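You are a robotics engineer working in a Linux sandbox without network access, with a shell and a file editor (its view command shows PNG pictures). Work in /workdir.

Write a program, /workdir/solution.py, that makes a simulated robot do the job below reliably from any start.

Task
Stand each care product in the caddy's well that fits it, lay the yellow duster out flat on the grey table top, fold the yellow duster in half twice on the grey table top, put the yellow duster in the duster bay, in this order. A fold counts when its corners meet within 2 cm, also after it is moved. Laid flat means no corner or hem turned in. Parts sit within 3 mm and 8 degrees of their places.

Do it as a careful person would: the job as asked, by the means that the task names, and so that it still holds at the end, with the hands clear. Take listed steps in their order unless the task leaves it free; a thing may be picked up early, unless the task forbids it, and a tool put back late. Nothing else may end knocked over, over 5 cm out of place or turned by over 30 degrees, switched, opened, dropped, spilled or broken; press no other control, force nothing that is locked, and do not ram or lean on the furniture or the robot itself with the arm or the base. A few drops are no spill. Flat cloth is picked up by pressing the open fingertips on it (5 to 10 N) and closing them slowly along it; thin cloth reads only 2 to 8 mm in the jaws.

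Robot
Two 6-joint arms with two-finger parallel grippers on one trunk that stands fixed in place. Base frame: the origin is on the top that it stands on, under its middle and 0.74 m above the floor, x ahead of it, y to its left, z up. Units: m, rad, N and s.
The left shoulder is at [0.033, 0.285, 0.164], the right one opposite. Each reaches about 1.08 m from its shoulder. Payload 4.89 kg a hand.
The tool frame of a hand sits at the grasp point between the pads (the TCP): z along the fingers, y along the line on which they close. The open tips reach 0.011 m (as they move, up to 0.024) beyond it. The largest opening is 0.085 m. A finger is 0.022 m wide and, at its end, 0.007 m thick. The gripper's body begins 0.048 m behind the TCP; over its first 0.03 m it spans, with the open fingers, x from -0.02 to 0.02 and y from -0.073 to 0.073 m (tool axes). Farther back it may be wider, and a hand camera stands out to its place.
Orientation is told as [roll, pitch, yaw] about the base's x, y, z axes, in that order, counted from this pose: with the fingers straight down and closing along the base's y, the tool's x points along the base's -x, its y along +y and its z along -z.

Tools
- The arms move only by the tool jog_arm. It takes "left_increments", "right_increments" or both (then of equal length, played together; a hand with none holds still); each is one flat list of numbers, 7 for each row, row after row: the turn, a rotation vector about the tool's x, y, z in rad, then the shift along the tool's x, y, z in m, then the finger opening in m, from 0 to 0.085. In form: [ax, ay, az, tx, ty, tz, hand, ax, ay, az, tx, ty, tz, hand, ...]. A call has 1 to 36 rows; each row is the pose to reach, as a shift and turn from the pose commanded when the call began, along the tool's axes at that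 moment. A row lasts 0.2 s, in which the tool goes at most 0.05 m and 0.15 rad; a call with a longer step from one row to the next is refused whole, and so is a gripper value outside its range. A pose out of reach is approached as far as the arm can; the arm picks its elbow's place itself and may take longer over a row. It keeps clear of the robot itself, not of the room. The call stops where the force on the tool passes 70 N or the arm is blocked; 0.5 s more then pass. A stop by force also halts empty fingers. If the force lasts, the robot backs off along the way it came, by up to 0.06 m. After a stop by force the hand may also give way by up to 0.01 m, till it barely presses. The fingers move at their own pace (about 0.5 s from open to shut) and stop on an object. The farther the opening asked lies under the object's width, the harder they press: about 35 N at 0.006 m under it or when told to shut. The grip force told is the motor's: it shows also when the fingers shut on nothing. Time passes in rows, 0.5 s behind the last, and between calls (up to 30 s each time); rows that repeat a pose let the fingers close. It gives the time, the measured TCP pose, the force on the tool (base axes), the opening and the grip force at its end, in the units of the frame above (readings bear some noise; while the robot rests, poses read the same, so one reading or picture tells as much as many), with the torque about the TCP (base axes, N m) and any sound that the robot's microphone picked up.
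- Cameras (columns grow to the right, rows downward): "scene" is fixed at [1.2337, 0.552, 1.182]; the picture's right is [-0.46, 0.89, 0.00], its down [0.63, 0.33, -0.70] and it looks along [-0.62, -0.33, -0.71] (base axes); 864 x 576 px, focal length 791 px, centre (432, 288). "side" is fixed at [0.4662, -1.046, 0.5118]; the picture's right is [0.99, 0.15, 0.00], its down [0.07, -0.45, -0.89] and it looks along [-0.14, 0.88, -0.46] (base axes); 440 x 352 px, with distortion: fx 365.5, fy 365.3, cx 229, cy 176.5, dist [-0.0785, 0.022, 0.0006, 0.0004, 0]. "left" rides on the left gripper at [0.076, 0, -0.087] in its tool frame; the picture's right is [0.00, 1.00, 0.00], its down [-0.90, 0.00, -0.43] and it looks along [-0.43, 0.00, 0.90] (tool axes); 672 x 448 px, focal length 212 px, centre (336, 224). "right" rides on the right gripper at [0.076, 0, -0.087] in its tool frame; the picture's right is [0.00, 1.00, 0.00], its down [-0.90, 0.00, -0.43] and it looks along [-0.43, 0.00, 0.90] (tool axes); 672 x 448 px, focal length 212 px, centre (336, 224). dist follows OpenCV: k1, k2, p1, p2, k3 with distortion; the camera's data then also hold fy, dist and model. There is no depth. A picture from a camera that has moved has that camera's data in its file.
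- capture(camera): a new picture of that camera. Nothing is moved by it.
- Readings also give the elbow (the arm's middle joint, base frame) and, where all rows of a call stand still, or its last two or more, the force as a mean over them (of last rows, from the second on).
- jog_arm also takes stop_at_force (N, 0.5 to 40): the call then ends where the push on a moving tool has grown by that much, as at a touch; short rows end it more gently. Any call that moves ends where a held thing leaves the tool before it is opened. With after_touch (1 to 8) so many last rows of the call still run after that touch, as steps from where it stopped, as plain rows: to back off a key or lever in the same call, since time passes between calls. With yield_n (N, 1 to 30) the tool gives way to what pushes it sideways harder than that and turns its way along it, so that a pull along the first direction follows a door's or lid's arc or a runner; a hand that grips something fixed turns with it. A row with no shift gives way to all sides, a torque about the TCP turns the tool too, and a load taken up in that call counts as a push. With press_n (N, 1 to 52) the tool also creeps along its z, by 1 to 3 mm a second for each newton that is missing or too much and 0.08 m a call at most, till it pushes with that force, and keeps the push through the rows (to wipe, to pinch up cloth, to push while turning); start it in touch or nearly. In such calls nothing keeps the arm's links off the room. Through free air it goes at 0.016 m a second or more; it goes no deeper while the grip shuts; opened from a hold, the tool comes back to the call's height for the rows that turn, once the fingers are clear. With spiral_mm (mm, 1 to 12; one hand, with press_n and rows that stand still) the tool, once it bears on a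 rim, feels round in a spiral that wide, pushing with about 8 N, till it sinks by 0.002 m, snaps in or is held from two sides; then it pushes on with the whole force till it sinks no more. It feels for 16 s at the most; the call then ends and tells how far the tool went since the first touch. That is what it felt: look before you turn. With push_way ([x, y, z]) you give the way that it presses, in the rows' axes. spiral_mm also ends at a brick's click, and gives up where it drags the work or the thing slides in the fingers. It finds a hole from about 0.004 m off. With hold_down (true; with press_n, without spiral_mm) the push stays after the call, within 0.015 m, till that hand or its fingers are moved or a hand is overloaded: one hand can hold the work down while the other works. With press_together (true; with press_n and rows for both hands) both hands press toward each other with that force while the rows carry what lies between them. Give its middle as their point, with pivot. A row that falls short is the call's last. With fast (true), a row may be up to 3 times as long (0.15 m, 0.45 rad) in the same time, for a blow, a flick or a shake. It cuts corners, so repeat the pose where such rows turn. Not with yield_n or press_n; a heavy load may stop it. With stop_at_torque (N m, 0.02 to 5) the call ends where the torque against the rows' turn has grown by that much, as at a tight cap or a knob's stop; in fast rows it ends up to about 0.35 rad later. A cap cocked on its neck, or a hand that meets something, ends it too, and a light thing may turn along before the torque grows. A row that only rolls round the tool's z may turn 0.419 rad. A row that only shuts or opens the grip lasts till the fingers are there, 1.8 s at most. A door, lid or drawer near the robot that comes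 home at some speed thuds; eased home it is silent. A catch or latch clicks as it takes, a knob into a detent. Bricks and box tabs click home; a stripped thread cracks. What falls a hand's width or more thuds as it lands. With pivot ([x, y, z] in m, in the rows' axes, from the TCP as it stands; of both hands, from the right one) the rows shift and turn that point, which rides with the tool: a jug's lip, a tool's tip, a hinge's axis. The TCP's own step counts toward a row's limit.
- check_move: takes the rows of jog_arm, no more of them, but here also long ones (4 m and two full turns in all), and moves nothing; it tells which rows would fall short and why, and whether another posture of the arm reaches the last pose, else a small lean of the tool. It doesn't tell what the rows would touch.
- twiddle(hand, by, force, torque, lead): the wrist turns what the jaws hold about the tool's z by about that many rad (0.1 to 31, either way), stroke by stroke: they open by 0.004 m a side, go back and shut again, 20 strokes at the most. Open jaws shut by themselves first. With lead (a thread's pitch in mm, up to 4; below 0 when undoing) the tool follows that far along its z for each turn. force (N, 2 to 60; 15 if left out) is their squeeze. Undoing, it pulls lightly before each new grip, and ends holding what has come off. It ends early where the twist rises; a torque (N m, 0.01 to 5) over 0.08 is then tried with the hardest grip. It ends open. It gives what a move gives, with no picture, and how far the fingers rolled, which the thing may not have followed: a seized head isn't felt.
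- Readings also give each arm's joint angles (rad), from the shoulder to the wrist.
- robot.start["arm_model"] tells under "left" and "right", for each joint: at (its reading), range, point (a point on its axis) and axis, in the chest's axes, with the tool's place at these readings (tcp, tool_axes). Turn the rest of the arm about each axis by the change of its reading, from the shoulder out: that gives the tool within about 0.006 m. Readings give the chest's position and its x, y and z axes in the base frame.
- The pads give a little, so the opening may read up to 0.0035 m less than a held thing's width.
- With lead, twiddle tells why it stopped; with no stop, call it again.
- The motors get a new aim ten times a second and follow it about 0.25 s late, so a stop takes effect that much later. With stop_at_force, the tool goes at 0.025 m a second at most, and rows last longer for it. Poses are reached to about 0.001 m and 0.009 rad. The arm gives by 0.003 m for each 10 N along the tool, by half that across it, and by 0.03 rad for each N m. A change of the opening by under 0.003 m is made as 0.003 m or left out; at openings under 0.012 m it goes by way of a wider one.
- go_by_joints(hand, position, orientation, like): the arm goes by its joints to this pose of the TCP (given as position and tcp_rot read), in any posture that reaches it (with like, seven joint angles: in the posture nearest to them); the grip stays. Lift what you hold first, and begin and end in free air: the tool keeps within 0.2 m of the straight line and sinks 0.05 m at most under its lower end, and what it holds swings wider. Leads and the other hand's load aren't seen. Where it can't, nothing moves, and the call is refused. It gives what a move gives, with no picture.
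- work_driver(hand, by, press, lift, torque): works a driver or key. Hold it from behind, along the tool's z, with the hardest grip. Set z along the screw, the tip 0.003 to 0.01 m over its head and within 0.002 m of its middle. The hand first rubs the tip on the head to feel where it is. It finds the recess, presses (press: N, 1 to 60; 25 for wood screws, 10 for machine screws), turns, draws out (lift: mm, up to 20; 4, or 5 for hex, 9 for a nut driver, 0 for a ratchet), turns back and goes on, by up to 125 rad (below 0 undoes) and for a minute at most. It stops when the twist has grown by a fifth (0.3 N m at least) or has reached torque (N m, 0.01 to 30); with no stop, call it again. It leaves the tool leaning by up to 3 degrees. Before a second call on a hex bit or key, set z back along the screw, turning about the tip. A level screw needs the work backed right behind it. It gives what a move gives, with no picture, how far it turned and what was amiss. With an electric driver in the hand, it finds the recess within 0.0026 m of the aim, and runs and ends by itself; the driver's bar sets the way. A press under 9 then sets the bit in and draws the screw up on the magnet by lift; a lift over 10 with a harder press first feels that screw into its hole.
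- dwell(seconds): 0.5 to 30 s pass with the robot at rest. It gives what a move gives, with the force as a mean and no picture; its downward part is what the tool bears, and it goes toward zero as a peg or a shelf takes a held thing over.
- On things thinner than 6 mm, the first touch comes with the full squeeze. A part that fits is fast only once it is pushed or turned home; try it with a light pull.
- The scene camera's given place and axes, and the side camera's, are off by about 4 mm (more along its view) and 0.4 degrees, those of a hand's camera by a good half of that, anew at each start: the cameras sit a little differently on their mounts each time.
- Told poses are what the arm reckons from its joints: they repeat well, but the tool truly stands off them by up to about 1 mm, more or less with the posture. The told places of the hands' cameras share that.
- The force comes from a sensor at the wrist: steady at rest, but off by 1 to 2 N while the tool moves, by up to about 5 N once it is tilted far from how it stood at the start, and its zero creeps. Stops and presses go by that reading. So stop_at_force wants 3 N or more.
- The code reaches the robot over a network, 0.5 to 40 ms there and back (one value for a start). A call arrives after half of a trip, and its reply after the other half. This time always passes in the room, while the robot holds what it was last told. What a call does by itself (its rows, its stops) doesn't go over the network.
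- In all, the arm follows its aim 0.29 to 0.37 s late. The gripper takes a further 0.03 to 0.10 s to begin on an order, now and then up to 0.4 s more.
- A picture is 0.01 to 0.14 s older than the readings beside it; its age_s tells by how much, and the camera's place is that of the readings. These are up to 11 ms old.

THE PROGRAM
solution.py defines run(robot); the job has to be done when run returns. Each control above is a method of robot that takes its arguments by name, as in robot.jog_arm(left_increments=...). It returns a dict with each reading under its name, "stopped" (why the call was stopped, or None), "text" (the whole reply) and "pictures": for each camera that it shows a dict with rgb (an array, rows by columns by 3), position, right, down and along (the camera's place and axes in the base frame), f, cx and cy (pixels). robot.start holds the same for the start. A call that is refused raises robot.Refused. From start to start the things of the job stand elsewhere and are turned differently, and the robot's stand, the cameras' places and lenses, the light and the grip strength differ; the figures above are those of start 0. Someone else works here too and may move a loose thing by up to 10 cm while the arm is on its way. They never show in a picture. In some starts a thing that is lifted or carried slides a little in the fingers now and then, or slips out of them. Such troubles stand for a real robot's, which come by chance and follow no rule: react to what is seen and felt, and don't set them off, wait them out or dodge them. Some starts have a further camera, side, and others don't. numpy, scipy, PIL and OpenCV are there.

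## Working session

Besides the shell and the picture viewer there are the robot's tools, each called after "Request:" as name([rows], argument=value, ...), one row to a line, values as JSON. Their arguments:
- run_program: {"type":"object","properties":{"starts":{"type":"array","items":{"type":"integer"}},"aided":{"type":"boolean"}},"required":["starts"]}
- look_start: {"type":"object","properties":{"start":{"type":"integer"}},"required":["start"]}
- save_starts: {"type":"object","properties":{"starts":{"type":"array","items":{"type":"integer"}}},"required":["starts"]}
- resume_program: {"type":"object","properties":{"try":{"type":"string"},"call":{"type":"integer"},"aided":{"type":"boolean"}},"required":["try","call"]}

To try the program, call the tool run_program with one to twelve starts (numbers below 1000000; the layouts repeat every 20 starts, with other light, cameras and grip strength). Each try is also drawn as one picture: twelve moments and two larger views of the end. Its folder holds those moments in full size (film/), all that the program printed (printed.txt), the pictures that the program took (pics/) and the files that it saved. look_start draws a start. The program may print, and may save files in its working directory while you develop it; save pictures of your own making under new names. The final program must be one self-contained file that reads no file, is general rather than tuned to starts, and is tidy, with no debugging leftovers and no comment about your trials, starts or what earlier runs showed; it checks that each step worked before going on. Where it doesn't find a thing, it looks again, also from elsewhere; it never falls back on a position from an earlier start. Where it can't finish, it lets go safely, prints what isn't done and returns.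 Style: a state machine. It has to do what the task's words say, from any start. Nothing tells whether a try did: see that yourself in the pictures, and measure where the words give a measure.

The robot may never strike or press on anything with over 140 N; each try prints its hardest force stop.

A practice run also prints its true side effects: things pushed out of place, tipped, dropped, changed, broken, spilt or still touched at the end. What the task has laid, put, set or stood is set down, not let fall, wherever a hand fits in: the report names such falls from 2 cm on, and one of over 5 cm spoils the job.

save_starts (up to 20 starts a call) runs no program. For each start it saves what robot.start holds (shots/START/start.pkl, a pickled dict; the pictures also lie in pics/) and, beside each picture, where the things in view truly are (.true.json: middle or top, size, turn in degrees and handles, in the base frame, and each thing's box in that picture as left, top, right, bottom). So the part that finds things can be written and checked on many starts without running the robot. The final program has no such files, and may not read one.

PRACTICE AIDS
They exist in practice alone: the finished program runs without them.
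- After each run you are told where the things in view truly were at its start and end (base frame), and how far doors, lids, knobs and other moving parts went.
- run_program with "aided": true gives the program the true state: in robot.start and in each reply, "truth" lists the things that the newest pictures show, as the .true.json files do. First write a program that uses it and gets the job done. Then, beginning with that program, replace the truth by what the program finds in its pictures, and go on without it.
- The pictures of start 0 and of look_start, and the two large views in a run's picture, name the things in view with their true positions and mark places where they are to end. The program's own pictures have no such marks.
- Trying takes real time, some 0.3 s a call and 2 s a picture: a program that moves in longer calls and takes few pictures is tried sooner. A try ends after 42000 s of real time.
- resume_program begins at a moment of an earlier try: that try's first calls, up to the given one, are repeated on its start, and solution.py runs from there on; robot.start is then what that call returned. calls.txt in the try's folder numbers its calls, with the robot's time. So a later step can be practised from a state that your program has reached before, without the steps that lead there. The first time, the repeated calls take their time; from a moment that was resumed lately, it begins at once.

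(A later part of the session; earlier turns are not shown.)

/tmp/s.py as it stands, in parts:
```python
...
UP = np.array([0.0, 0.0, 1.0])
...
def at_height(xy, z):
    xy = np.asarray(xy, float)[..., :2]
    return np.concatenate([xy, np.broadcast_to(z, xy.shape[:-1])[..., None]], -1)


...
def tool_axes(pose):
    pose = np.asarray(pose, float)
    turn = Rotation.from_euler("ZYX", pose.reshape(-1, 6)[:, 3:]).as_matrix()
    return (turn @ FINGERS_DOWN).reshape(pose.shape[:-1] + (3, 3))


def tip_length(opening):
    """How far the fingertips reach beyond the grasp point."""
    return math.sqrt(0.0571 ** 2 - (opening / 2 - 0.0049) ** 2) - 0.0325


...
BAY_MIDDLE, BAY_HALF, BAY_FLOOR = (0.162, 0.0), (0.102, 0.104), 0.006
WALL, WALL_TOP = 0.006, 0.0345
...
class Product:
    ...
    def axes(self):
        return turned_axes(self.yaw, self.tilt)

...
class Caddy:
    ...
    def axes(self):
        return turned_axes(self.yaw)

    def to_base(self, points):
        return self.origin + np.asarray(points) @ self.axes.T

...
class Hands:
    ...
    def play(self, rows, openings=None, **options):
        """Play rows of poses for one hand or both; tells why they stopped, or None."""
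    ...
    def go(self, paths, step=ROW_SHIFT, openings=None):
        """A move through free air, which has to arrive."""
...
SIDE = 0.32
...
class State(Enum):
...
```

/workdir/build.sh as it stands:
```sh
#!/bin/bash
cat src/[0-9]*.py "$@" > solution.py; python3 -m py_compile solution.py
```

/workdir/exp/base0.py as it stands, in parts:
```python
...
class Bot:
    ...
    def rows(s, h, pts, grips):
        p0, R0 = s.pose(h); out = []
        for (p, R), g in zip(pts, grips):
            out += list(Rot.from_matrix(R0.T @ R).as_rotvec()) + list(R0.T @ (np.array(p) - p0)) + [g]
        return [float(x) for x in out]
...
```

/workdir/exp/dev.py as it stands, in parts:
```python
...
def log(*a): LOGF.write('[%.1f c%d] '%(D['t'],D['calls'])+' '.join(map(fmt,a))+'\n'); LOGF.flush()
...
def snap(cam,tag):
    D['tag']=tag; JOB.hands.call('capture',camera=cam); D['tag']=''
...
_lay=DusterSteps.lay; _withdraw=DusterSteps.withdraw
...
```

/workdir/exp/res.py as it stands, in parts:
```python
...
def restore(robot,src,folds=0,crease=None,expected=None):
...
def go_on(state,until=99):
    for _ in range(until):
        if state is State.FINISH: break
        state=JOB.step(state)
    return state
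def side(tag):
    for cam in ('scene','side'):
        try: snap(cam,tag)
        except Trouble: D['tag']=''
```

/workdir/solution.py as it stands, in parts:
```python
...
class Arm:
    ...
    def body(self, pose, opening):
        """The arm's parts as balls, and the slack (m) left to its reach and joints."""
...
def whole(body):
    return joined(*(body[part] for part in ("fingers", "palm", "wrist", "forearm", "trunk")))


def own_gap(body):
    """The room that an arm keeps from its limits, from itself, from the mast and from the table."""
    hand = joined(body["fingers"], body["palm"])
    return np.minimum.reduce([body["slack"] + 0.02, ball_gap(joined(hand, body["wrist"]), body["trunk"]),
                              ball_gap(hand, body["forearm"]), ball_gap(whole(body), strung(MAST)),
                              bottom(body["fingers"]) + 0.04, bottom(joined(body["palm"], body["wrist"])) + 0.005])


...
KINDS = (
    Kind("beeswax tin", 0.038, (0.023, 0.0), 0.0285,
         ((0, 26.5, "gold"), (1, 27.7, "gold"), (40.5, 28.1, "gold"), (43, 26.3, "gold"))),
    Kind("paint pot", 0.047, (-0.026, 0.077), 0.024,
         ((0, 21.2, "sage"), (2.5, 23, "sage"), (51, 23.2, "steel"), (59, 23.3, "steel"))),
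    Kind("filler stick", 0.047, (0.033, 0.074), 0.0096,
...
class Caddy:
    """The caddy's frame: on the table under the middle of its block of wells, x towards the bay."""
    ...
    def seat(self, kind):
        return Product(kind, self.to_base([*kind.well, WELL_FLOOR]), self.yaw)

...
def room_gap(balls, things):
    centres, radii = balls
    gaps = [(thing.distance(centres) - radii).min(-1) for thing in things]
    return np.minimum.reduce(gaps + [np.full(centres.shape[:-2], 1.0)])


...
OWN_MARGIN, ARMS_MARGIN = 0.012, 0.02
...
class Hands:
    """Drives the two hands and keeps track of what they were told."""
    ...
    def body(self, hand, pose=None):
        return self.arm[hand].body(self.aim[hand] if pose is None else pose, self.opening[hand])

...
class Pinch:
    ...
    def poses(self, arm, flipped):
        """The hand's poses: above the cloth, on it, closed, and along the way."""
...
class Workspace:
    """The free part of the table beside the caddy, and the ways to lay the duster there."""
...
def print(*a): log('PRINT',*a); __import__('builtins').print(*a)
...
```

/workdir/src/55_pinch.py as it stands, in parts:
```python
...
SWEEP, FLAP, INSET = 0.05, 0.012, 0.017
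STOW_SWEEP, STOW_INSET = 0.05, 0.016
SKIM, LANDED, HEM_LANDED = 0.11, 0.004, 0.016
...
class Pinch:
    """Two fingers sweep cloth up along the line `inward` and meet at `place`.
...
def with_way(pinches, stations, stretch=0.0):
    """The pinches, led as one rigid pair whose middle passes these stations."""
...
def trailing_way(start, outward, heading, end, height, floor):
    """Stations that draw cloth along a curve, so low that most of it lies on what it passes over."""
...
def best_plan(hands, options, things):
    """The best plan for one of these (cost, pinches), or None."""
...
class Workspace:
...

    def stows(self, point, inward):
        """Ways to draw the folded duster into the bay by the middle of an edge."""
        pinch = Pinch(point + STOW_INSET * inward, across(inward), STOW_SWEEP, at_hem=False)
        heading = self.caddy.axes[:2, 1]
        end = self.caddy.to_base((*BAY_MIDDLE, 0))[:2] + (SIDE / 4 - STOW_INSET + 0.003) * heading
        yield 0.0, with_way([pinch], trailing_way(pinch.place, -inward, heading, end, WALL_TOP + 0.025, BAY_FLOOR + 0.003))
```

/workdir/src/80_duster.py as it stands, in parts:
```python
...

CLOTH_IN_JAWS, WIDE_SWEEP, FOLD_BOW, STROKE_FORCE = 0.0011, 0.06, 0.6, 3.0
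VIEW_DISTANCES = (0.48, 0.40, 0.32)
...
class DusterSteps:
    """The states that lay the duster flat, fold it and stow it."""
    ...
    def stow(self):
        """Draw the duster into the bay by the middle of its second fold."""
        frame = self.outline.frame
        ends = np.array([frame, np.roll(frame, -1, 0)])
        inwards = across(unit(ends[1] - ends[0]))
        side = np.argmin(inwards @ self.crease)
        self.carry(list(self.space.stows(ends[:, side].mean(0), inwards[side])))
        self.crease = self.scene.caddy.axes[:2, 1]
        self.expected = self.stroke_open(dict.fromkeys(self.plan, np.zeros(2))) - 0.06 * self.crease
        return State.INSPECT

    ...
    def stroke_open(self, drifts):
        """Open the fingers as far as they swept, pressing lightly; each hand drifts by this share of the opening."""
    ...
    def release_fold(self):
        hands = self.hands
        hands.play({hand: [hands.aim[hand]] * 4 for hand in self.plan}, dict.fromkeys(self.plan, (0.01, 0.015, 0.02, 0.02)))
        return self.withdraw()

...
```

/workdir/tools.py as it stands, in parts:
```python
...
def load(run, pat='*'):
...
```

Request:
resume_program(try="008_start1", call=224, aided=true)

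```text
start 1: the program ran to its end; ended at 449 s after 62 calls; force stops 0; side effects: none; picture: runs/009_start1/film.png
truly, at the start (base frame, m): oak oil bottle middle [0.281, -0.473, 0.053], turned -138.0 degrees; touch-up paint pot middle [0.498, -0.323, 0.03], turned 171.0 degrees; wax brush middle [0.267, -0.316, 0.053], turned 103.0 degrees; scratch pen middle [0.266, -0.375, 0.038], turned 127.0 degrees; beeswax tin middle [0.499, -0.442, 0.022], turned 138.0 degrees; glue bottle middle [0.425, -0.198, 0.044], turned 28.0 degrees; wax filler stick middle [0.312, -0.22, 0.03], turned -69.0 degrees; yellow duster middle [0.341, -0.063, 0.016], its own corners [[0.328, -0.17, 0.001], [0.311, -0.055, 0.001], [0.404, 0.032, 0.001], [0.418, -0.141, 0.001]], 30% lying open; duster bay top [0.442, 0.28, 0.006], turned 90.0 degrees; oak caddy middle [0.385, 0.28, 0.017], turned 90.0 degrees
truly, at the end (base frame, m): oak oil bottle middle [0.251, 0.2, 0.059], turned 147.0 degrees; touch-up paint pot middle [0.254, 0.357, 0.036], turned -115.0 degrees; wax brush middle [0.243, 0.255, 0.059], turned 135.0 degrees; scratch pen middle [0.242, 0.299, 0.044], turned -68.0 degrees; beeswax tin middle [0.304, 0.28, 0.028], turned -57.0 degrees; glue bottle middle [0.311, 0.206, 0.05], turned 29.0 degrees; wax filler stick middle [0.312, 0.354, 0.036], turned 0.0 degrees; yellow duster middle [0.437, 0.281, 0.011], its own corners [[0.362, 0.198, 0.008], [0.364, 0.196, 0.007], [0.357, 0.213, 0.007], [0.39, 0.218, 0.012]], 27% lying open; grey table top top [0.25, -0.05, 0.0], turned 90.0 degrees; duster bay top [0.442, 0.28, 0.006], turned 90.0 degrees; oak caddy middle [0.385, 0.28, 0.017], turned 90.0 degrees
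```

```bash
cd /workdir; cut -c1-330 runs/009_start1/log.txt | grep -v " cap " | head -90; ls runs/009_start1 | head -60
```

```text
[363.6 c0] RESTORED [0.2791, 0.2799, 0.0] 0.0009 [[-0.099, -0.649], [0.601, 0.551]] {'left': array([-0.00210607, -0.00063664, -0.00038666, -0.00155379, -0.00132166,
        0.00193074]), 'right': array([-0.00094146,  0.00138256, -0.0013722 ,  0.00264426,  0.00054722,
        0.0018494 ])}
[363.6 c0] STATE INSPECT
[364.5 c1]   jog 1   l [0.5004, 0.5005, 0.4004, -0.002, -0.002, 0.005] w 0.0853 F [-0.3, -0.4, 0.0] r [0.3811, -0.0499, 0.3874, -0.0, 0.007, 0.004] w 0.0853 F [-0.2, -0.3, 0.3]
[364.5 c2]   find 0.5s area 1.055 cut 0.00 sides [327.0, 331.0, 327.0, 326.0] dent 6 corners [[[0.216, -0.211], 96], [[0.541, -0.221], 93], [[0.548, 0.106], 92], [[0.225, 0.114], 94]] TRUE 1.0 0.009 [[0.536, -0.219, 0.005], [0.545, 0.104, 0.001], [0.223, 0.114, 0.001], [0.216, -0.211, 0.001]] pairs [320.0, 322.0, 323.0, 325.0, 4
[364.5 c2] STATE FOLD
[364.5 c2]   best_plan 0.0s [[left, [0.3861, 0.0935], [-0.9996, 0.0266], -0.0, [0.3861, 0.0935, 0.0244, 1.5442, 0.0, 0.0], [0.4448, 0.0981, 0.0281, 1.5708, 0.0, 0.6]], [right, [0.3783, -0.2009], [-0.9996, 0.0266], 0.0, [0.3783, -0.2009, 0.0244, 1.5442, -0.0, 0.0], [0.4448, -0.1984, 0.0281, 1.5708, -0.0, 0.6]]]
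[368.5 c3]   jog 12   l [0.3859, 0.0946, 0.0935, 1.541, -0.005, 0.004] w 0.05 F [0.2, 0.2, 0.4] r [0.3771, -0.1998, 0.0944, 1.544, -0.007, 0.002] w 0.0504 F [0.2, 0.3, 0.3]
[369.9 c5]   jog 2   l [0.386, 0.0949, 0.0231, 1.539, -0.003, 0.004] w 0.0504 F [0.1, -0.4, 1.5] r [0.3764, -0.1988, 0.0235, 1.543, -0.005, 0.001] w 0.0504 F [-0.1, 0.3, 0.9]
[373.0 c6]   jog 11 {'press_n': 7.0}  l [0.3865, 0.0945, 0.026, 1.54, -0.007, -0.002] w 0.0024 F [-1.2, 0.2, 7.5] r [0.3765, -0.1991, 0.026, 1.541, 0.002, 0.007] w 0.0024 F [-0.3, 0.1, 2.8]
[375.6 c7]   jog 10   l [0.1896, 0.0982, 0.1988, 1.566, 0.002, 0.002] w 0.0024 F [0.2, -2.0, 0.1] r [0.1915, -0.1993, 0.1994, 1.565, -0.003, 0.002] w 0.0024 F [0.5, 2.4, 0.2]
[378.8 c12]   jog 12   l [0.4444, 0.0982, 0.028, 1.567, -0.002, 0.602] w 0.0024 F [0.4, -1.0, 1.0] r [0.4453, -0.1987, 0.0272, 1.569, -0.005, 0.606] w 0.0024 F [2.0, 1.6, 0.6]
[380.9 c17]   jog 4   l [0.4442, 0.0984, 0.0282, 1.567, -0.002, 0.602] w 0.0196 F [-0.8, -0.2, 2.5] r [0.445, -0.1986, 0.0276, 1.569, -0.005, 0.606] w 0.0204 F [1.5, 1.2, 2.4]
[382.1 c18]   jog 3   l [0.4893, 0.0983, 0.0946, 1.569, -0.004, 0.6] w 0.0196 F [0.2, -0.4, 0.1] r [0.4902, -0.1991, 0.0933, 1.569, -0.005, 0.604] w 0.0204 F [2.1, 1.1, 0.2]
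[382.1 c20] STATE INSPECT
[385.5 c21]   jog 13   l [0.4996, 0.4994, 0.4015, -0.002, -0.003, 0.0] w 0.0853 F [0.4, -0.4, 0.3] r [0.4125, -0.0514, 0.3092, 0.0, 0.0, 0.002] w 0.0853 F [0.1, 0.1, 0.3]
[385.5 c22]   find 0.5s area 0.538 cut 0.00 sides [333.0, 165.0, 332.0, 163.0] dent 13 corners [[[0.287, -0.216], 96], [[0.451, -0.219], 86], [[0.433, 0.119], 110], [[0.287, 0.115], 92]] TRUE 0.51 0.02 [[0.292, -0.215, 0.001], [0.285, 0.109, 0.003], [0.286, 0.114, 0.005], [0.285, -0.213, 0.002]] pairs [5.0, 7.0, 322.0, 324.0, 32
[385.5 c22] FOLDED? 1 True
[385.5 c22] STATE FOLD
[385.5 c22]   best_plan 0.2s [[left, [0.4242, -0.0502], [0.0101, -0.9999], 0.45, [0.4348, -0.0501, 0.0267, 0.0101, 0.45, -0.0], [0.4428, 0.0186, 0.0309, 0.0, 0.45, -0.6]], [right, [0.3102, -0.0514], [0.0101, -0.9999], -0.45, [0.2996, -0.0515, 0.0267, 0.0101, -0.45, -0.0], [0.3092, 0.0186, 0.0309, 0.0, -0.45, -0.6]]]
[390.2 c23]   jog 15   l [0.4333, -0.0496, 0.0962, 0.012, 0.449, 0.004] w 0.0504 F [0.4, 0.4, 0.8] r [0.2999, -0.0519, 0.0972, 0.005, -0.449, 0.005] w 0.0504 F [-2.3, -0.7, 0.2]
[391.6 c25]   jog 2   l [0.4325, -0.0496, 0.0265, 0.01, 0.449, 0.002] w 0.0504 F [0.4, -0.4, 1.1] r [0.3016, -0.0516, 0.0273, 0.005, -0.449, 0.005] w 0.0504 F [-2.3, -1.2, 0.3]
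[400.9 c26]   jog 11 {'press_n': 7.0}  l [0.4327, -0.0498, 0.0283, 0.012, 0.449, 0.002] w 0.0068 F [-1.1, 1.4, 8.4] r [0.3022, -0.0515, 0.0278, 0.004, -0.449, 0.005] w 0.008 F [-1.2, -1.5, 4.2]
[403.6 c27]   jog 10   l [0.4431, -0.2357, 0.2013, 0.002, 0.452, 0.002] w 0.0027 F [-2.1, 0.1, 0.7] r [0.3075, -0.2358, 0.2003, -0.002, -0.445, 0.009] w 0.0048 F [-0.2, -0.7, 0.3]
[406.8 c32]   jog 12   l [0.4421, 0.0191, 0.032, -0.007, 0.45, -0.607] w 0.0032 F [-4.4, -2.7, 6.1] r [0.3095, 0.0187, 0.0327, 0.009, -0.452, -0.597] w 0.0052 F [-0.5, -2.1, 2.9]
[409.2 c37]   jog 4   l [0.4419, 0.0186, 0.032, -0.01, 0.452, -0.609] w 0.02 F [-0.2, -1.0, 0.9] r [0.3094, 0.0186, 0.033, 0.012, -0.453, -0.597] w 0.02 F [-5.5, -0.4, 0.3]
[410.5 c38]   jog 3   l [0.4724, 0.0637, 0.0899, -0.004, 0.449, -0.597] w 0.02 F [-0.3, -1.5, 0.6] r [0.2794, 0.0633, 0.0897, 0.0, -0.441, -0.593] w 0.02 F [-5.3, -1.0, -0.4]
[410.5 c40] STATE INSPECT
[413.8 c41]   jog 6   r [0.4045, -0.0322, 0.2289, 0.004, 0.0, 0.005] w 0.0853 F [-0.4, 0.5, 0.4]
[416.9 c42]   jog 12   l [0.5007, 0.499, 0.401, -0.003, -0.002, 0.002] w 0.0853 F [0.0, -0.6, -0.2]
[416.9 c43]   find 1.8s area 0.281 cut 0.00 sides [173.0, 170.0, 162.0, 167.0] dent 10 corners [[[0.292, -0.142], 108], [[0.458, -0.153], 83], [[0.461, 0.02], 83], [[0.293, 0.027], 85], [[0.285, -0.118], 130]] TRUE 0.27 0.026 [[0.291, -0.139, 0.002], [0.293, -0.14, 0.001], [0.283, -0.126, 0.001], [0.292, -0.138, 0.006]] pairs [2
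[416.9 c43] FOLDED? 2 True
[416.9 c43] STATE STOW
[416.9 c43]   best_plan 0.0s [[left, [0.3744, 0.0059], [0.9994, -0.0353], 0.0, [0.3744, 0.0059, 0.0244, 1.5354, 0.0, -0.0], [0.441, 0.347, 0.0374, 1.5717, 0.0, -0.0]]]
[421.1 c44]   jog 14   l [0.3738, 0.0062, 0.0938, 1.534, -0.007, -0.002] w 0.05 F [0.2, 0.5, 0.2] r [0.5003, -0.5024, 0.3973, 0.003, 0.003, 0.009] w 0.0853 F [-0.1, 0.2, 0.2]
[422.5 c46]   jog 2   l [0.3747, 0.0066, 0.0249, 1.534, -0.005, -0.002] w 0.0504 F [0.1, 0.6, 4.2]
[430.4 c47]   jog 11 {'press_n': 7.0}  l [0.3754, 0.0063, 0.0281, 1.534, 0.003, -0.003] w 0.0088 F [-0.5, -0.3, 6.3]
[432.3 c48]   jog 3   l [0.3803, 0.0481, 0.0833, 1.293, -0.005, 0.002] w 0.002 F [0.3, -0.5, -0.3]
[436.1 c52]   jog 15   l [0.4412, 0.3468, 0.0383, 1.566, -0.001, -0.005] w 0.002 F [0.3, -0.8, 1.5]
[443.6 c56]   jog 9 {'press_n': 3.0}  l [0.4413, 0.3466, 0.0306, 1.566, -0.001, -0.005] w 0.0524 F [0.3, 0.1, 1.7]
[444.9 c57]   jog 3   l [0.441, 0.3468, 0.1107, 1.566, -0.001, -0.007] w 0.0524 F [0.3, 0.1, -0.4]
[444.9 c58] STATE INSPECT
[448.1 c59]   jog 12   l [0.4696, 0.2861, 0.23, -0.005, -0.004, 0.007] w 0.0853 F [0.1, 0.0, -0.4] r [0.5004, -0.5019, 0.3969, 0.004, 0.003, 0.006] w 0.0853 F [-0.1, 0.4, 0.1]
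[448.1 c60]   find 0.4s area 0.277 cut 0.00 sides [158.0, 171.0, 164.0, 181.0] dent 13 corners [[[0.36, 0.196], 97], [[0.502, 0.192], 111], [[0.517, 0.2], 105], [[0.526, 0.359], 89], [[0.372, 0.37], 121], [[0.358, 0.354], 129]] TRUE 0.27 0.038 [[0.362, 0.198, 0.008], [0.364, 0.196, 0.007], [0.357, 0.213, 0.007], [0.39, 0.218, 0.
[448.1 c60] FOLDED? 2 False
calls.txt
cap_001_inspect.pkl
cap_002_fold.pkl
cap_003_fold_hanging.pkl
cap_004_fold_hanging.pkl
cap_005_fold_hanging.pkl
cap_006_fold_hanging.pkl
cap_007_fold_laid.pkl
cap_008_fold_laid.pkl
cap_009_fold_laid.pkl
cap_010_fold_laid.pkl
cap_011_fold_up.pkl
cap_012_fold_up.pkl
cap_013_inspect.pkl
cap_014_fold.pkl
cap_015_fold_hanging.pkl
cap_016_fold_hanging.pkl
cap_017_fold_hanging.pkl
cap_018_fold_hanging.pkl
cap_019_fold_laid.pkl
cap_020_fold_laid.pkl
cap_021_fold_laid.pkl
cap_022_fold_laid.pkl
cap_023_fold_up.pkl
cap_024_fold_up.pkl
cap_025_inspect.pkl
cap_026_stow.pkl
cap_027_stow_hanging.pkl
cap_028_stow_hanging.pkl
cap_029_stow_hanging.pkl
cap_030_stow_laid.pkl
cap_031_stow_laid.pkl
cap_032_stow_laid.pkl
cap_033_stow_up.pkl
cap_034_inspect.pkl
cap_035_end.pkl
cap_036_end.pkl
film
film.png
log.txt
pics
printed.txt
solution.py
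```

```bash
cd /workdir && python3 caps.py 6 1.25 009_1:1,3,4,7,8,9,13,15,16,17,19,20,21,22,25,27,28,29,30,31,32,33,34,36; grep " find " runs/009_start1/log.txt | sed 's/.*TRUE/TRUE/'
```

```text
TRUE 1.0 0.009 [[0.536, -0.219, 0.005], [0.545, 0.104, 0.001], [0.223, 0.114, 0.001], [0.216, -0.211, 0.001]] pairs [320.0, 322.0, 323.0, 325.0, 455.0, 457.0]
TRUE 0.51 0.02 [[0.292, -0.215, 0.001], [0.285, 0.109, 0.003], [0.286, 0.114, 0.005], [0.285, -0.213, 0.002]] pairs [5.0, 7.0, 322.0, 324.0, 327.0, 329.0]
TRUE 0.27 0.026 [[0.291, -0.139, 0.002], [0.293, -0.14, 0.001], [0.283, -0.126, 0.001], [0.292, -0.138, 0.006]] pairs [2.0, 4.0, 5.0, 15.0, 16.0, 17.0]
TRUE 0.27 0.038 [[0.362, 0.198, 0.008], [0.364, 0.196, 0.007], [0.357, 0.213, 0.007], [0.39, 0.218, 0.012]] pairs [3.0, 16.0, 18.0, 34.0, 34.0, 35.0]
```

View /workdir/v/g.png

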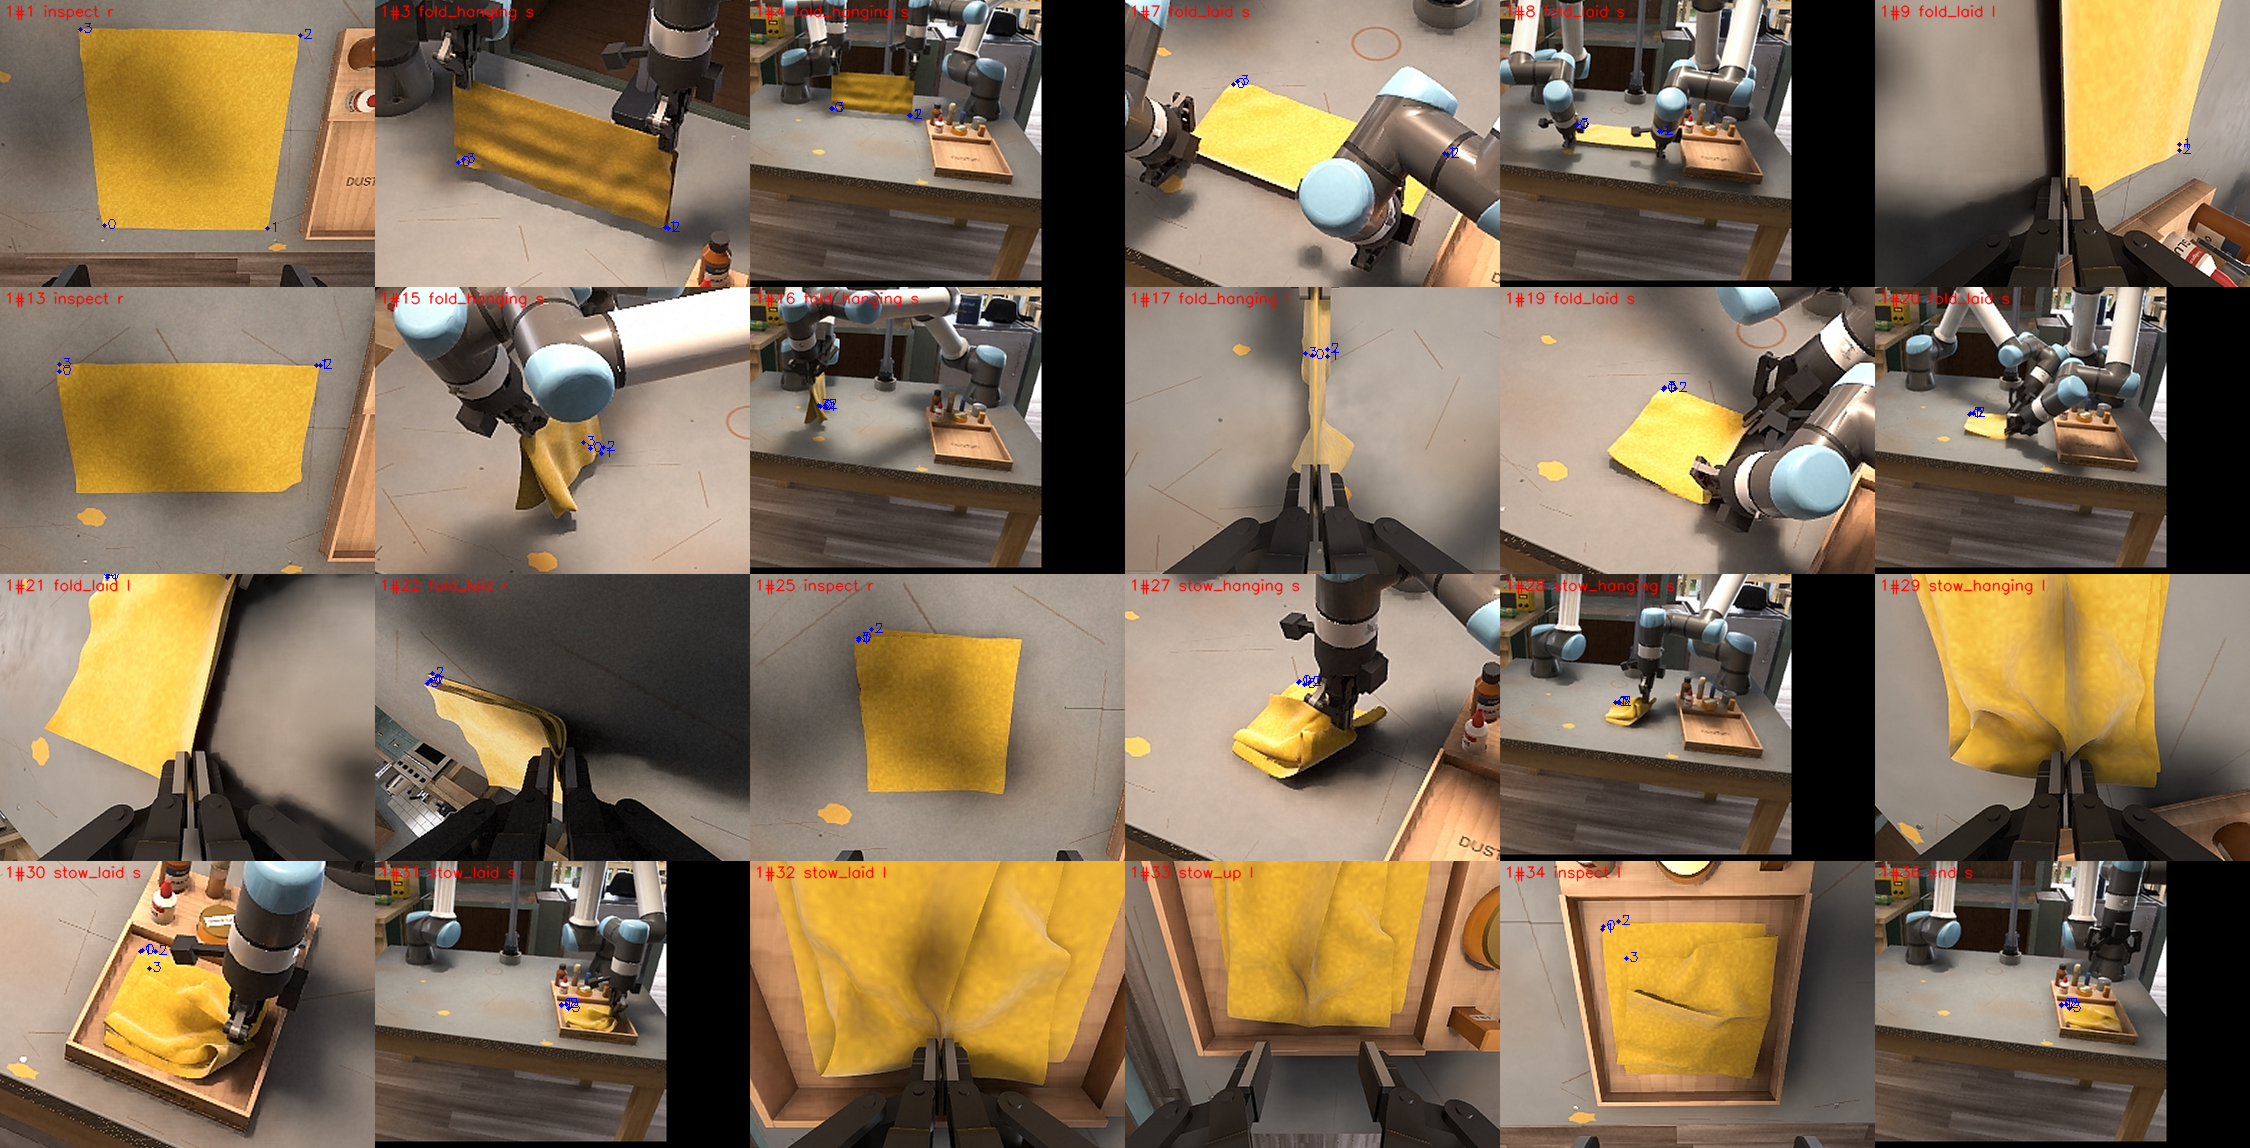

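```bash
cd /workdir && head -3 runs/009_start1/calls.txt; sed -n 262,272p runs/009_start1/calls.txt; wc -l runs/009_start1/calls.txt; ls -la --time-style=full-iso runs/009_start1/cap_0{01,13,25,34}*; python3 caps.py 3 2.2 009_1:22,25,26
```

```text
1 4.5 s jog_arm
2 4.7 s capture
3 5.3 s capture
262 410.5 s jog_arm
263 410.5 s capture
264 410.6 s capture
265 413.8 s jog_arm
266 416.9 s jog_arm
267 417.2 s capture
268 421.1 s jog_arm
269 421.4 s capture
270 422.5 s jog_arm
271 430.4 s jog_arm
272 432.3 s jog_arm
286 runs/009_start1/calls.txt
-rw-r--r-- 1 agent agent 507134 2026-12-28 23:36:29.516542969 +0000 runs/009_start1/cap_001_inspect.pkl
-rw-r--r-- 1 agent agent 507254 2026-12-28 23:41:12.570905025 +0000 runs/009_start1/cap_013_inspect.pkl
-rw-r--r-- 1 agent agent 504826 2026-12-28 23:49:42.642381116 +0000 runs/009_start1/cap_025_inspect.pkl
-rw-r--r-- 1 agent agent 414709 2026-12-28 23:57:16.656711132 +0000 runs/009_start1/cap_034_inspect.pkl
```

View /workdir/v/g.png

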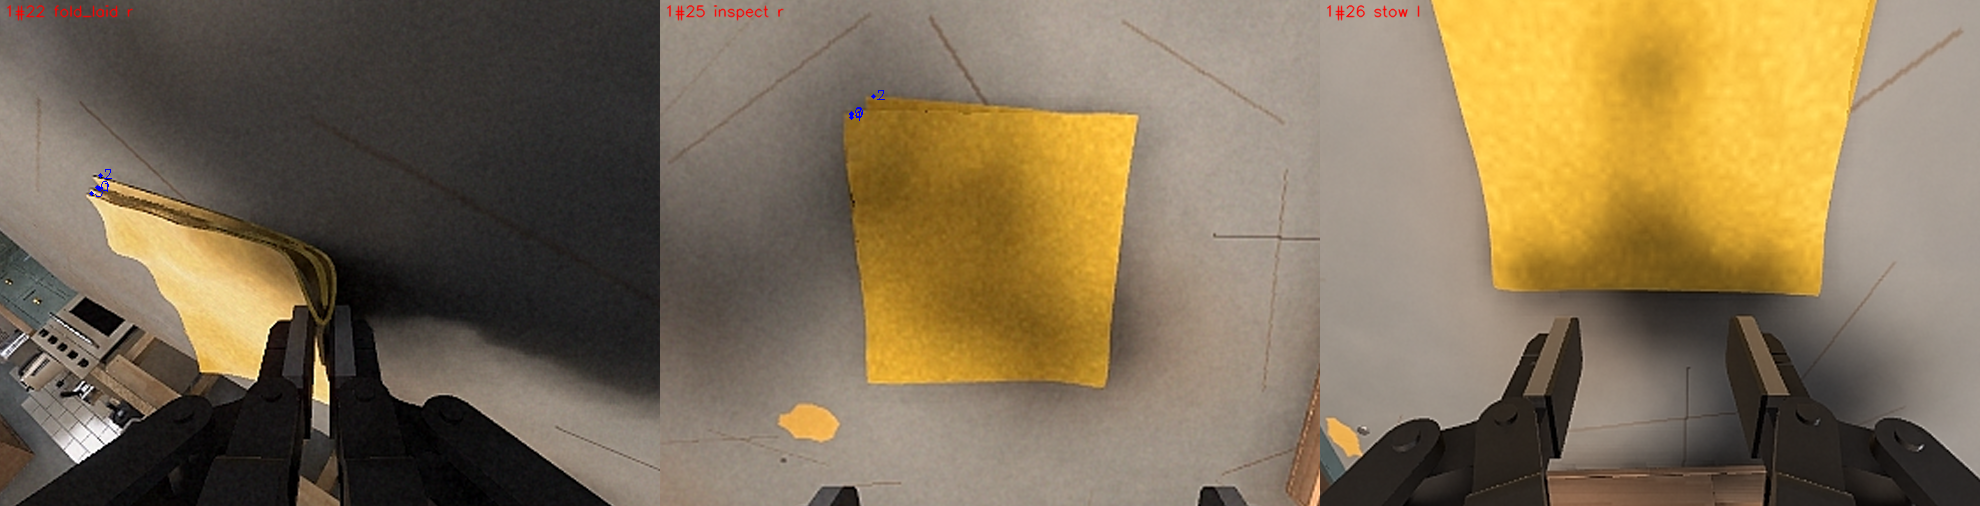

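```bash
cd /workdir && python3 - <<'E'
p='src/55_pinch.py'; s=open(p).read()
a=s.index("    def stows(self")
s=s[:a]+'''    def stows(self, point, inward):
        """Ways to draw the folded duster into the bay by the middle of a fold, which one finger pushes up."""
        pinch = Pinch(point + STOW_DEPTH * inward, inward, STOW_DEPTH + 0.008)
        heading = self.caddy.axes[:2, 1]
        end = self.caddy.to_base((*BAY_MIDDLE, 0))[:2] + (SIDE / 4 - STOW_DEPTH + 0.006) * heading
        way = trailing_way(pinch.place, -inward, heading, end, WALL_TOP + 0.025, BAY_FLOOR + 0.003)
        way[-2:, 4] = 0.5 * FOLD_BOW, FOLD_BOW
        yield 0.0, with_way([pinch], way)


'''
s=s.replace("STOW_SWEEP, STOW_INSET = 0.05, 0.016","STOW_DEPTH, FOLD_BOW = 0.05, 0.6")
open(p,'w').write(s)
p='src/80_duster.py'; s=open(p).read()
s=s.replace("CLOTH_IN_JAWS, WIDE_SWEEP, FOLD_BOW, STROKE_FORCE = 0.0011, 0.06, 0.6, 3.0","CLOTH_IN_JAWS, WIDE_SWEEP, STROKE_FORCE = 0.0011, 0.06, 3.0")
s=s.replace("self.stroke_open(dict.fromkeys(self.plan, np.zeros(2))) - 0.06 * self.crease","self.release_fold() - 0.03 * self.crease")
open(p,'w').write(s)
E
cat > exp/f2.py <<'E'
RUN=int(re.findall(r'(\d+)_start',os.getcwd())[-1]); V=(RUN-10)%3
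STOW_DEPTH=(.05,.05,.036)[V]
_fw=DusterSteps.folded_well
def folded_well(s,o): log('FOLDED?',s.folds,_fw(s,o)); return True
DusterSteps.folded_well=folded_well
def lay(s):
    side('hanging'); H=s.hands
    for h in s.plan: snap(h,'hanging')
    _lay(s); side('laid')
    for h in s.plan: snap(h,'laid')
DusterSteps.lay=lay
_sweep=DusterSteps.sweep
def sweep(s):
    if V==0: _sweep(s)
    else:
        H=s.hands; (h,(p,P)),=s.plan.items(); f=np.clip(np.arange(-1,10)/8,0,1); w=p.opening*(1-f); rows=[]
        sgn=1 if tool_axes(P[1])[:2,1]@p.inward<0 else -1
        for x,b in zip(w,np.arcsin(np.minimum(.005/np.maximum(w,.001),.3))):
            q=P[1].copy(); q[5]=sgn*b
            if tool_axes(q)[:2,2]@p.inward<0: q[5]*=-1
            q[:3]=at_height(p.place-p.inward*x/2*math.cos(b),.004+x/2*math.sin(b)+.007*math.sin(b))-tip_length(x)*tool_axes(q)[:,2]; rows.append(q)
        H.go({h:rows[0]}); H.play({h:np.array(rows)},{h:w},press_n=7,push_way=(-UP@tool_axes(rows[0])).tolist())
    side('pinched'); snap('left','pinched')
DusterSteps.sweep=sweep
def run(robot):
    restore(robot,'008_start1',2,(0,1),np.array([.375,-.06])); log('VARIANT',V); go_on(State.INSPECT,3); D['state']='end'; side('')
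E
./build.sh exp/dev.py exp/res.py exp/f2.py
```

```text
(no output)
```

Request:
resume_program(try="009_start1", call=267, aided=true)

```text
start 1: the program ran to its end; ended at 419 s after 4 calls; force stops 0; side effects: none; picture: runs/010_start1/film.png
truly, at the start (base frame, m): oak oil bottle middle [0.281, -0.473, 0.053], turned -138.0 degrees; touch-up paint pot middle [0.498, -0.323, 0.03], turned 171.0 degrees; wax brush middle [0.267, -0.316, 0.053], turned 103.0 degrees; scratch pen middle [0.266, -0.375, 0.038], turned 127.0 degrees; beeswax tin middle [0.499, -0.442, 0.022], turned 138.0 degrees; glue bottle middle [0.425, -0.198, 0.044], turned 28.0 degrees; wax filler stick middle [0.312, -0.22, 0.03], turned -69.0 degrees; yellow duster middle [0.341, -0.063, 0.016], its own corners [[0.328, -0.17, 0.001], [0.311, -0.055, 0.001], [0.404, 0.032, 0.001], [0.418, -0.141, 0.001]], 30% lying open; duster bay top [0.442, 0.28, 0.006], turned 90.0 degrees; oak caddy middle [0.385, 0.28, 0.017], turned 90.0 degrees
truly, at the end (base frame, m): oak oil bottle middle [0.251, 0.2, 0.059], turned 147.0 degrees; touch-up paint pot middle [0.254, 0.357, 0.036], turned -115.0 degrees; wax brush middle [0.243, 0.255, 0.059], turned 135.0 degrees; scratch pen middle [0.242, 0.299, 0.044], turned -68.0 degrees; beeswax tin middle [0.304, 0.28, 0.028], turned -57.0 degrees; glue bottle middle [0.311, 0.206, 0.05], turned 29.0 degrees; wax filler stick middle [0.312, 0.354, 0.036], turned 0.0 degrees; yellow duster middle [0.367, -0.063, 0.004], its own corners [[0.291, -0.139, 0.002], [0.293, -0.14, 0.001], [0.283, -0.126, 0.001], [0.292, -0.138, 0.006]], 27% lying open; grey table top top [0.25, -0.05, 0.0], turned 90.0 degrees; duster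 bay top [0.442, 0.28, 0.006], turned 90.0 degrees; oak caddy middle [0.385, 0.28, 0.017], turned 90.0 degrees
stow: the duster cannot be reached
```

Request:
resume_program(try="009_start1", call=267, aided=true)

```text
start 1: the program ran to its end; ended at 419 s after 4 calls; force stops 0; side effects: none; picture: runs/011_start1/film.png
truly, at the start (base frame, m): oak oil bottle middle [0.281, -0.473, 0.053], turned -138.0 degrees; touch-up paint pot middle [0.498, -0.323, 0.03], turned 171.0 degrees; wax brush middle [0.267, -0.316, 0.053], turned 103.0 degrees; scratch pen middle [0.266, -0.375, 0.038], turned 127.0 degrees; beeswax tin middle [0.499, -0.442, 0.022], turned 138.0 degrees; glue bottle middle [0.425, -0.198, 0.044], turned 28.0 degrees; wax filler stick middle [0.312, -0.22, 0.03], turned -69.0 degrees; yellow duster middle [0.341, -0.063, 0.016], its own corners [[0.328, -0.17, 0.001], [0.311, -0.055, 0.001], [0.404, 0.032, 0.001], [0.418, -0.141, 0.001]], 30% lying open; duster bay top [0.442, 0.28, 0.006], turned 90.0 degrees; oak caddy middle [0.385, 0.28, 0.017], turned 90.0 degrees
truly, at the end (base frame, m): oak oil bottle middle [0.251, 0.2, 0.059], turned 147.0 degrees; touch-up paint pot middle [0.254, 0.357, 0.036], turned -115.0 degrees; wax brush middle [0.243, 0.255, 0.059], turned 135.0 degrees; scratch pen middle [0.242, 0.299, 0.044], turned -68.0 degrees; beeswax tin middle [0.304, 0.28, 0.028], turned -57.0 degrees; glue bottle middle [0.311, 0.206, 0.05], turned 29.0 degrees; wax filler stick middle [0.312, 0.354, 0.036], turned 0.0 degrees; yellow duster middle [0.367, -0.063, 0.004], its own corners [[0.291, -0.139, 0.002], [0.293, -0.14, 0.001], [0.283, -0.126, 0.001], [0.292, -0.138, 0.006]], 27%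 lying open; grey table top top [0.25, -0.05, 0.0], turned 90.0 degrees; duster bay top [0.442, 0.28, 0.006], turned 90.0 degrees; oak caddy middle [0.385, 0.28, 0.017], turned 90.0 degrees
stow: the duster cannot be reached
```

Request:
resume_program(try="009_start1", call=267, aided=true)

```text
start 1: the program ran to its end; ended at 419 s after 4 calls; force stops 0; side effects: none; picture: runs/012_start1/film.png
truly, at the start (base frame, m): oak oil bottle middle [0.281, -0.473, 0.053], turned -138.0 degrees; touch-up paint pot middle [0.498, -0.323, 0.03], turned 171.0 degrees; wax brush middle [0.267, -0.316, 0.053], turned 103.0 degrees; scratch pen middle [0.266, -0.375, 0.038], turned 127.0 degrees; beeswax tin middle [0.499, -0.442, 0.022], turned 138.0 degrees; glue bottle middle [0.425, -0.198, 0.044], turned 28.0 degrees; wax filler stick middle [0.312, -0.22, 0.03], turned -69.0 degrees; yellow duster middle [0.341, -0.063, 0.016], its own corners [[0.328, -0.17, 0.001], [0.311, -0.055, 0.001], [0.404, 0.032, 0.001], [0.418, -0.141, 0.001]], 30% lying open; duster bay top [0.442, 0.28, 0.006], turned 90.0 degrees; oak caddy middle [0.385, 0.28, 0.017], turned 90.0 degrees
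truly, at the end (base frame, m): oak oil bottle middle [0.251, 0.2, 0.059], turned 147.0 degrees; touch-up paint pot middle [0.254, 0.357, 0.036], turned -115.0 degrees; wax brush middle [0.243, 0.255, 0.059], turned 135.0 degrees; scratch pen middle [0.242, 0.299, 0.044], turned -68.0 degrees; beeswax tin middle [0.304, 0.28, 0.028], turned -57.0 degrees; glue bottle middle [0.311, 0.206, 0.05], turned 29.0 degrees; wax filler stick middle [0.312, 0.354, 0.036], turned 0.0 degrees; yellow duster middle [0.367, -0.063, 0.004], its own corners [[0.291, -0.139, 0.002], [0.293, -0.14, 0.001], [0.283, -0.126, 0.001], [0.292, -0.138, 0.006]], 27% lying open; grey table top top [0.25, -0.05, 0.0], turned 90.0 degrees; duster bay top [0.442, 0.28, 0.006], turned 90.0 degrees; oak caddy middle [0.385, 0.28, 0.017], turned 90.0 degrees
stow: the duster cannot be reached
```

```bash
cd /workdir; ls -la --time-style=full-iso runs/01[012]_start1/{solution.py,cap_001*,log.txt}; cat exp/t_ways.py; cat > /tmp/t.py <<'E'
import sys,pickle,numpy as np
src=''.join(open(f).read() for f in sorted(__import__('glob').glob('/workdir/src/[0-9]*.py'))); exec(src)
class R: start=pickle.load(open('/workdir/shots/1/start.pkl','rb'))
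H=Hands(R); C=Caddy(np.array([.279,.28,0]),0.); W=Workspace(np.array([[-.1,-.65],[.6,.55]]),C); things=[C]+[C.seat(k) for k in KINDS]
np.set_printoptions(precision=3,suppress=True,linewidth=150)
for c,(p,) in W.stows(np.array([.375,.022]),np.array([0.035,-1.])):
  for fl in (0,1):
    P=p.poses(H.arm['left'],fl)
    for w in (p.opening,.02):
        b=H.arm['left'].body(P,w); print(fl,w,own_gap(b)-OWN_MARGIN,room_gap(whole(b),things))
E
python3 /tmp/t.py
```

```text
-rw-r--r-- 1 agent agent 499338 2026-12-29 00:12:33.957187086 +0000 runs/010_start1/cap_001_inspect.pkl
-rw-r--r-- 1 agent agent   1105 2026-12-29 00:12:39.590160185 +0000 runs/010_start1/log.txt
-rw-r--r-- 1 agent agent 111528 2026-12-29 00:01:25.576665444 +0000 runs/010_start1/solution.py
-rw-r--r-- 1 agent agent 501027 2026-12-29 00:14:31.293519232 +0000 runs/011_start1/cap_001_inspect.pkl
-rw-r--r-- 1 agent agent   1107 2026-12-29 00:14:36.386298604 +0000 runs/011_start1/log.txt
-rw-r--r-- 1 agent agent 111528 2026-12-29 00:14:22.669600116 +0000 runs/011_start1/solution.py
-rw-r--r-- 1 agent agent 500914 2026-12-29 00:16:05.118583791 +0000 runs/012_start1/cap_001_inspect.pkl
-rw-r--r-- 1 agent agent   1106 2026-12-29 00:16:10.065604645 +0000 runs/012_start1/log.txt
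-rw-r--r-- 1 agent agent 111528 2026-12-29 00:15:55.156751535 +0000 runs/012_start1/solution.py
import glob,pickle,json,numpy as np,time,math
exec(compile(''.join(open(f).read() for f in sorted(glob.glob('/workdir/src/[0-5]*.py'))),'src','exec'),globals())
class R: pass
for k in range(20):
    r=R(); r.start=pickle.load(open(f'/workdir/shots/{k}/start.pkl','rb')); H=Hands(r)
    T={t['name']:t for f in glob.glob(f'/workdir/shots/{k}/**/*.true.json',recursive=True) for t in json.load(open(f))['things']}
    top=np.array(T['grey table top']['top'][:2]) if 'grey table top' in T else np.array(T['oak caddy']['centre'][:2])-(.135,.33); table=np.array([top-TABLE_SIZE/2,top+TABLE_SIZE/2])
    cad=Caddy(at_height(top+(0.03,0.33),0.),0.); things=[cad]+[cad.seat(q) for q in KINDS]; H.choose_parking(things)
    W=Workspace(table,cad); m=W.middle; out=[]
    def cost(O):
        for c,p in sorted(O,key=lambda o:o[0]):
            if plan_pinches(H,p,things): return '%.1f'%c
        return ' - '
    x,y=np.eye(2)
    for nm,ax,half in (('f1',x,.16),('f1',y,.16),('f2',x,.08),('f2',y,.08)):
        ends=[m-half*ax,m+half*ax]; s=across(ax)
        out.append(nm+('x' if ax[0] else 'y')+':'+' '.join('/'.join(cost(list(W.folds(ends,[h],b))) for b in (0,.6)) for h in (s,-s)))
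    out.append('stow '+' '.join(cost(list(W.stows(m+.08*h,-h))) for h in (y,x,-x)))
    print(k,m.round(2),' | '.join(out),flush=True)
0 0.058 [ 0.066  0.032  0.032  0.052  0.066  0.053  0.02  -0.002 -0.012 -0.011 -0.006 -0.001 -0.    -0.007 -0.063 -0.126] [ 0.086  0.086  0.086  0.086  0.086  0.086  0.086  0.086  0.079  0.063  0.046  0.031  0.032  0.029  0.061 -0.01 ]
0 0.02 [ 0.066  0.027  0.027  0.047  0.066  0.053  0.02  -0.002 -0.012 -0.011 -0.006 -0.001 -0.    -0.007 -0.063 -0.126] [0.086 0.086 0.086 0.086 0.086 0.086 0.086 0.086 0.086 0.077 0.058 0.036 0.024 0.026 0.068 0.001]
1 0.058 [0.066 0.032 0.032 0.052 0.066 0.066 0.066 0.066 0.066 0.066 0.066 0.066 0.066 0.066 0.075 0.029] [ 0.086  0.086  0.086  0.086  0.086  0.086  0.086  0.086  0.079  0.063  0.046  0.031  0.032  0.029  0.061 -0.01 ]
1 0.02 [0.066 0.027 0.027 0.047 0.066 0.066 0.066 0.066 0.066 0.066 0.066 0.066 0.066 0.066 0.075 0.036] [0.086 0.086 0.086 0.086 0.086 0.086 0.086 0.086 0.086 0.077 0.058 0.036 0.024 0.026 0.068 0.001]
```

```bash
cd /workdir && python3 - <<'E'
p='src/55_pinch.py'; s=open(p).read()
s=s.replace('''        way[-2:, 4] = 0.5 * FOLD_BOW, FOLD_BOW
        yield 0.0, with_way([pinch], way)
''','''        for bow in (0.45, 0.3, 0.0):
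            way[-2:, 4] = 0.5 * bow, bow
            yield 10 * (0.45 - bow), with_way([pinch], way)
''')
open(p,'w').write(s)
E
cat >> /tmp/t.py <<'E'
for STOW_DEPTH in (.05,.036): print(best_plan(H,list(W.stows(np.array([.375,.022]),np.array([0.035,-1.]))),things)['left'][1][-1])
E
python3 /tmp/t.py | tail -2; sed -i 's/V=(RUN-10)%3/V=(RUN-13)%3/' exp/f2.py; ./build.sh exp/dev.py exp/res.py exp/f2.py
```

```text
[ 0.441  0.323  0.038  0.     0.    -0.3  ]
[ 0.441  0.337  0.038 -0.     0.    -0.3  ]
```

Request:
resume_program(try="009_start1", call=267, aided=true)

```text
start 1: the program ran to its end; ended at 442 s after 24 calls; force stops 0; side effects: none; picture: runs/013_start1/film.png
truly, at the start (base frame, m): oak oil bottle middle [0.281, -0.473, 0.053], turned -138.0 degrees; touch-up paint pot middle [0.498, -0.323, 0.03], turned 171.0 degrees; wax brush middle [0.267, -0.316, 0.053], turned 103.0 degrees; scratch pen middle [0.266, -0.375, 0.038], turned 127.0 degrees; beeswax tin middle [0.499, -0.442, 0.022], turned 138.0 degrees; glue bottle middle [0.425, -0.198, 0.044], turned 28.0 degrees; wax filler stick middle [0.312, -0.22, 0.03], turned -69.0 degrees; yellow duster middle [0.341, -0.063, 0.016], its own corners [[0.328, -0.17, 0.001], [0.311, -0.055, 0.001], [0.404, 0.032, 0.001], [0.418, -0.141, 0.001]], 30% lying open; duster bay top [0.442, 0.28, 0.006], turned 90.0 degrees; oak caddy middle [0.385, 0.28, 0.017], turned 90.0 degrees
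truly, at the end (base frame, m): oak oil bottle middle [0.251, 0.2, 0.059], turned 147.0 degrees; touch-up paint pot middle [0.254, 0.357, 0.036], turned -115.0 degrees; wax brush middle [0.243, 0.255, 0.059], turned 135.0 degrees; scratch pen middle [0.242, 0.299, 0.044], turned -68.0 degrees; beeswax tin middle [0.304, 0.28, 0.028], turned -57.0 degrees; glue bottle middle [0.311, 0.206, 0.05], turned 29.0 degrees; wax filler stick middle [0.312, 0.354, 0.036], turned 0.0 degrees; yellow duster middle [0.446, 0.254, 0.012], its own corners [[0.39, 0.176, 0.038], [0.387, 0.176, 0.035], [0.378, 0.177, 0.027], [0.4, 0.183, 0.027]], 25% lying open; grey table top top [0.25, -0.05, 0.0], turned 90.0 degrees; duster bay top [0.442, 0.28, 0.006], turned 90.0 degrees; oak caddy middle [0.385, 0.28, 0.017], turned 90.0 degrees
```

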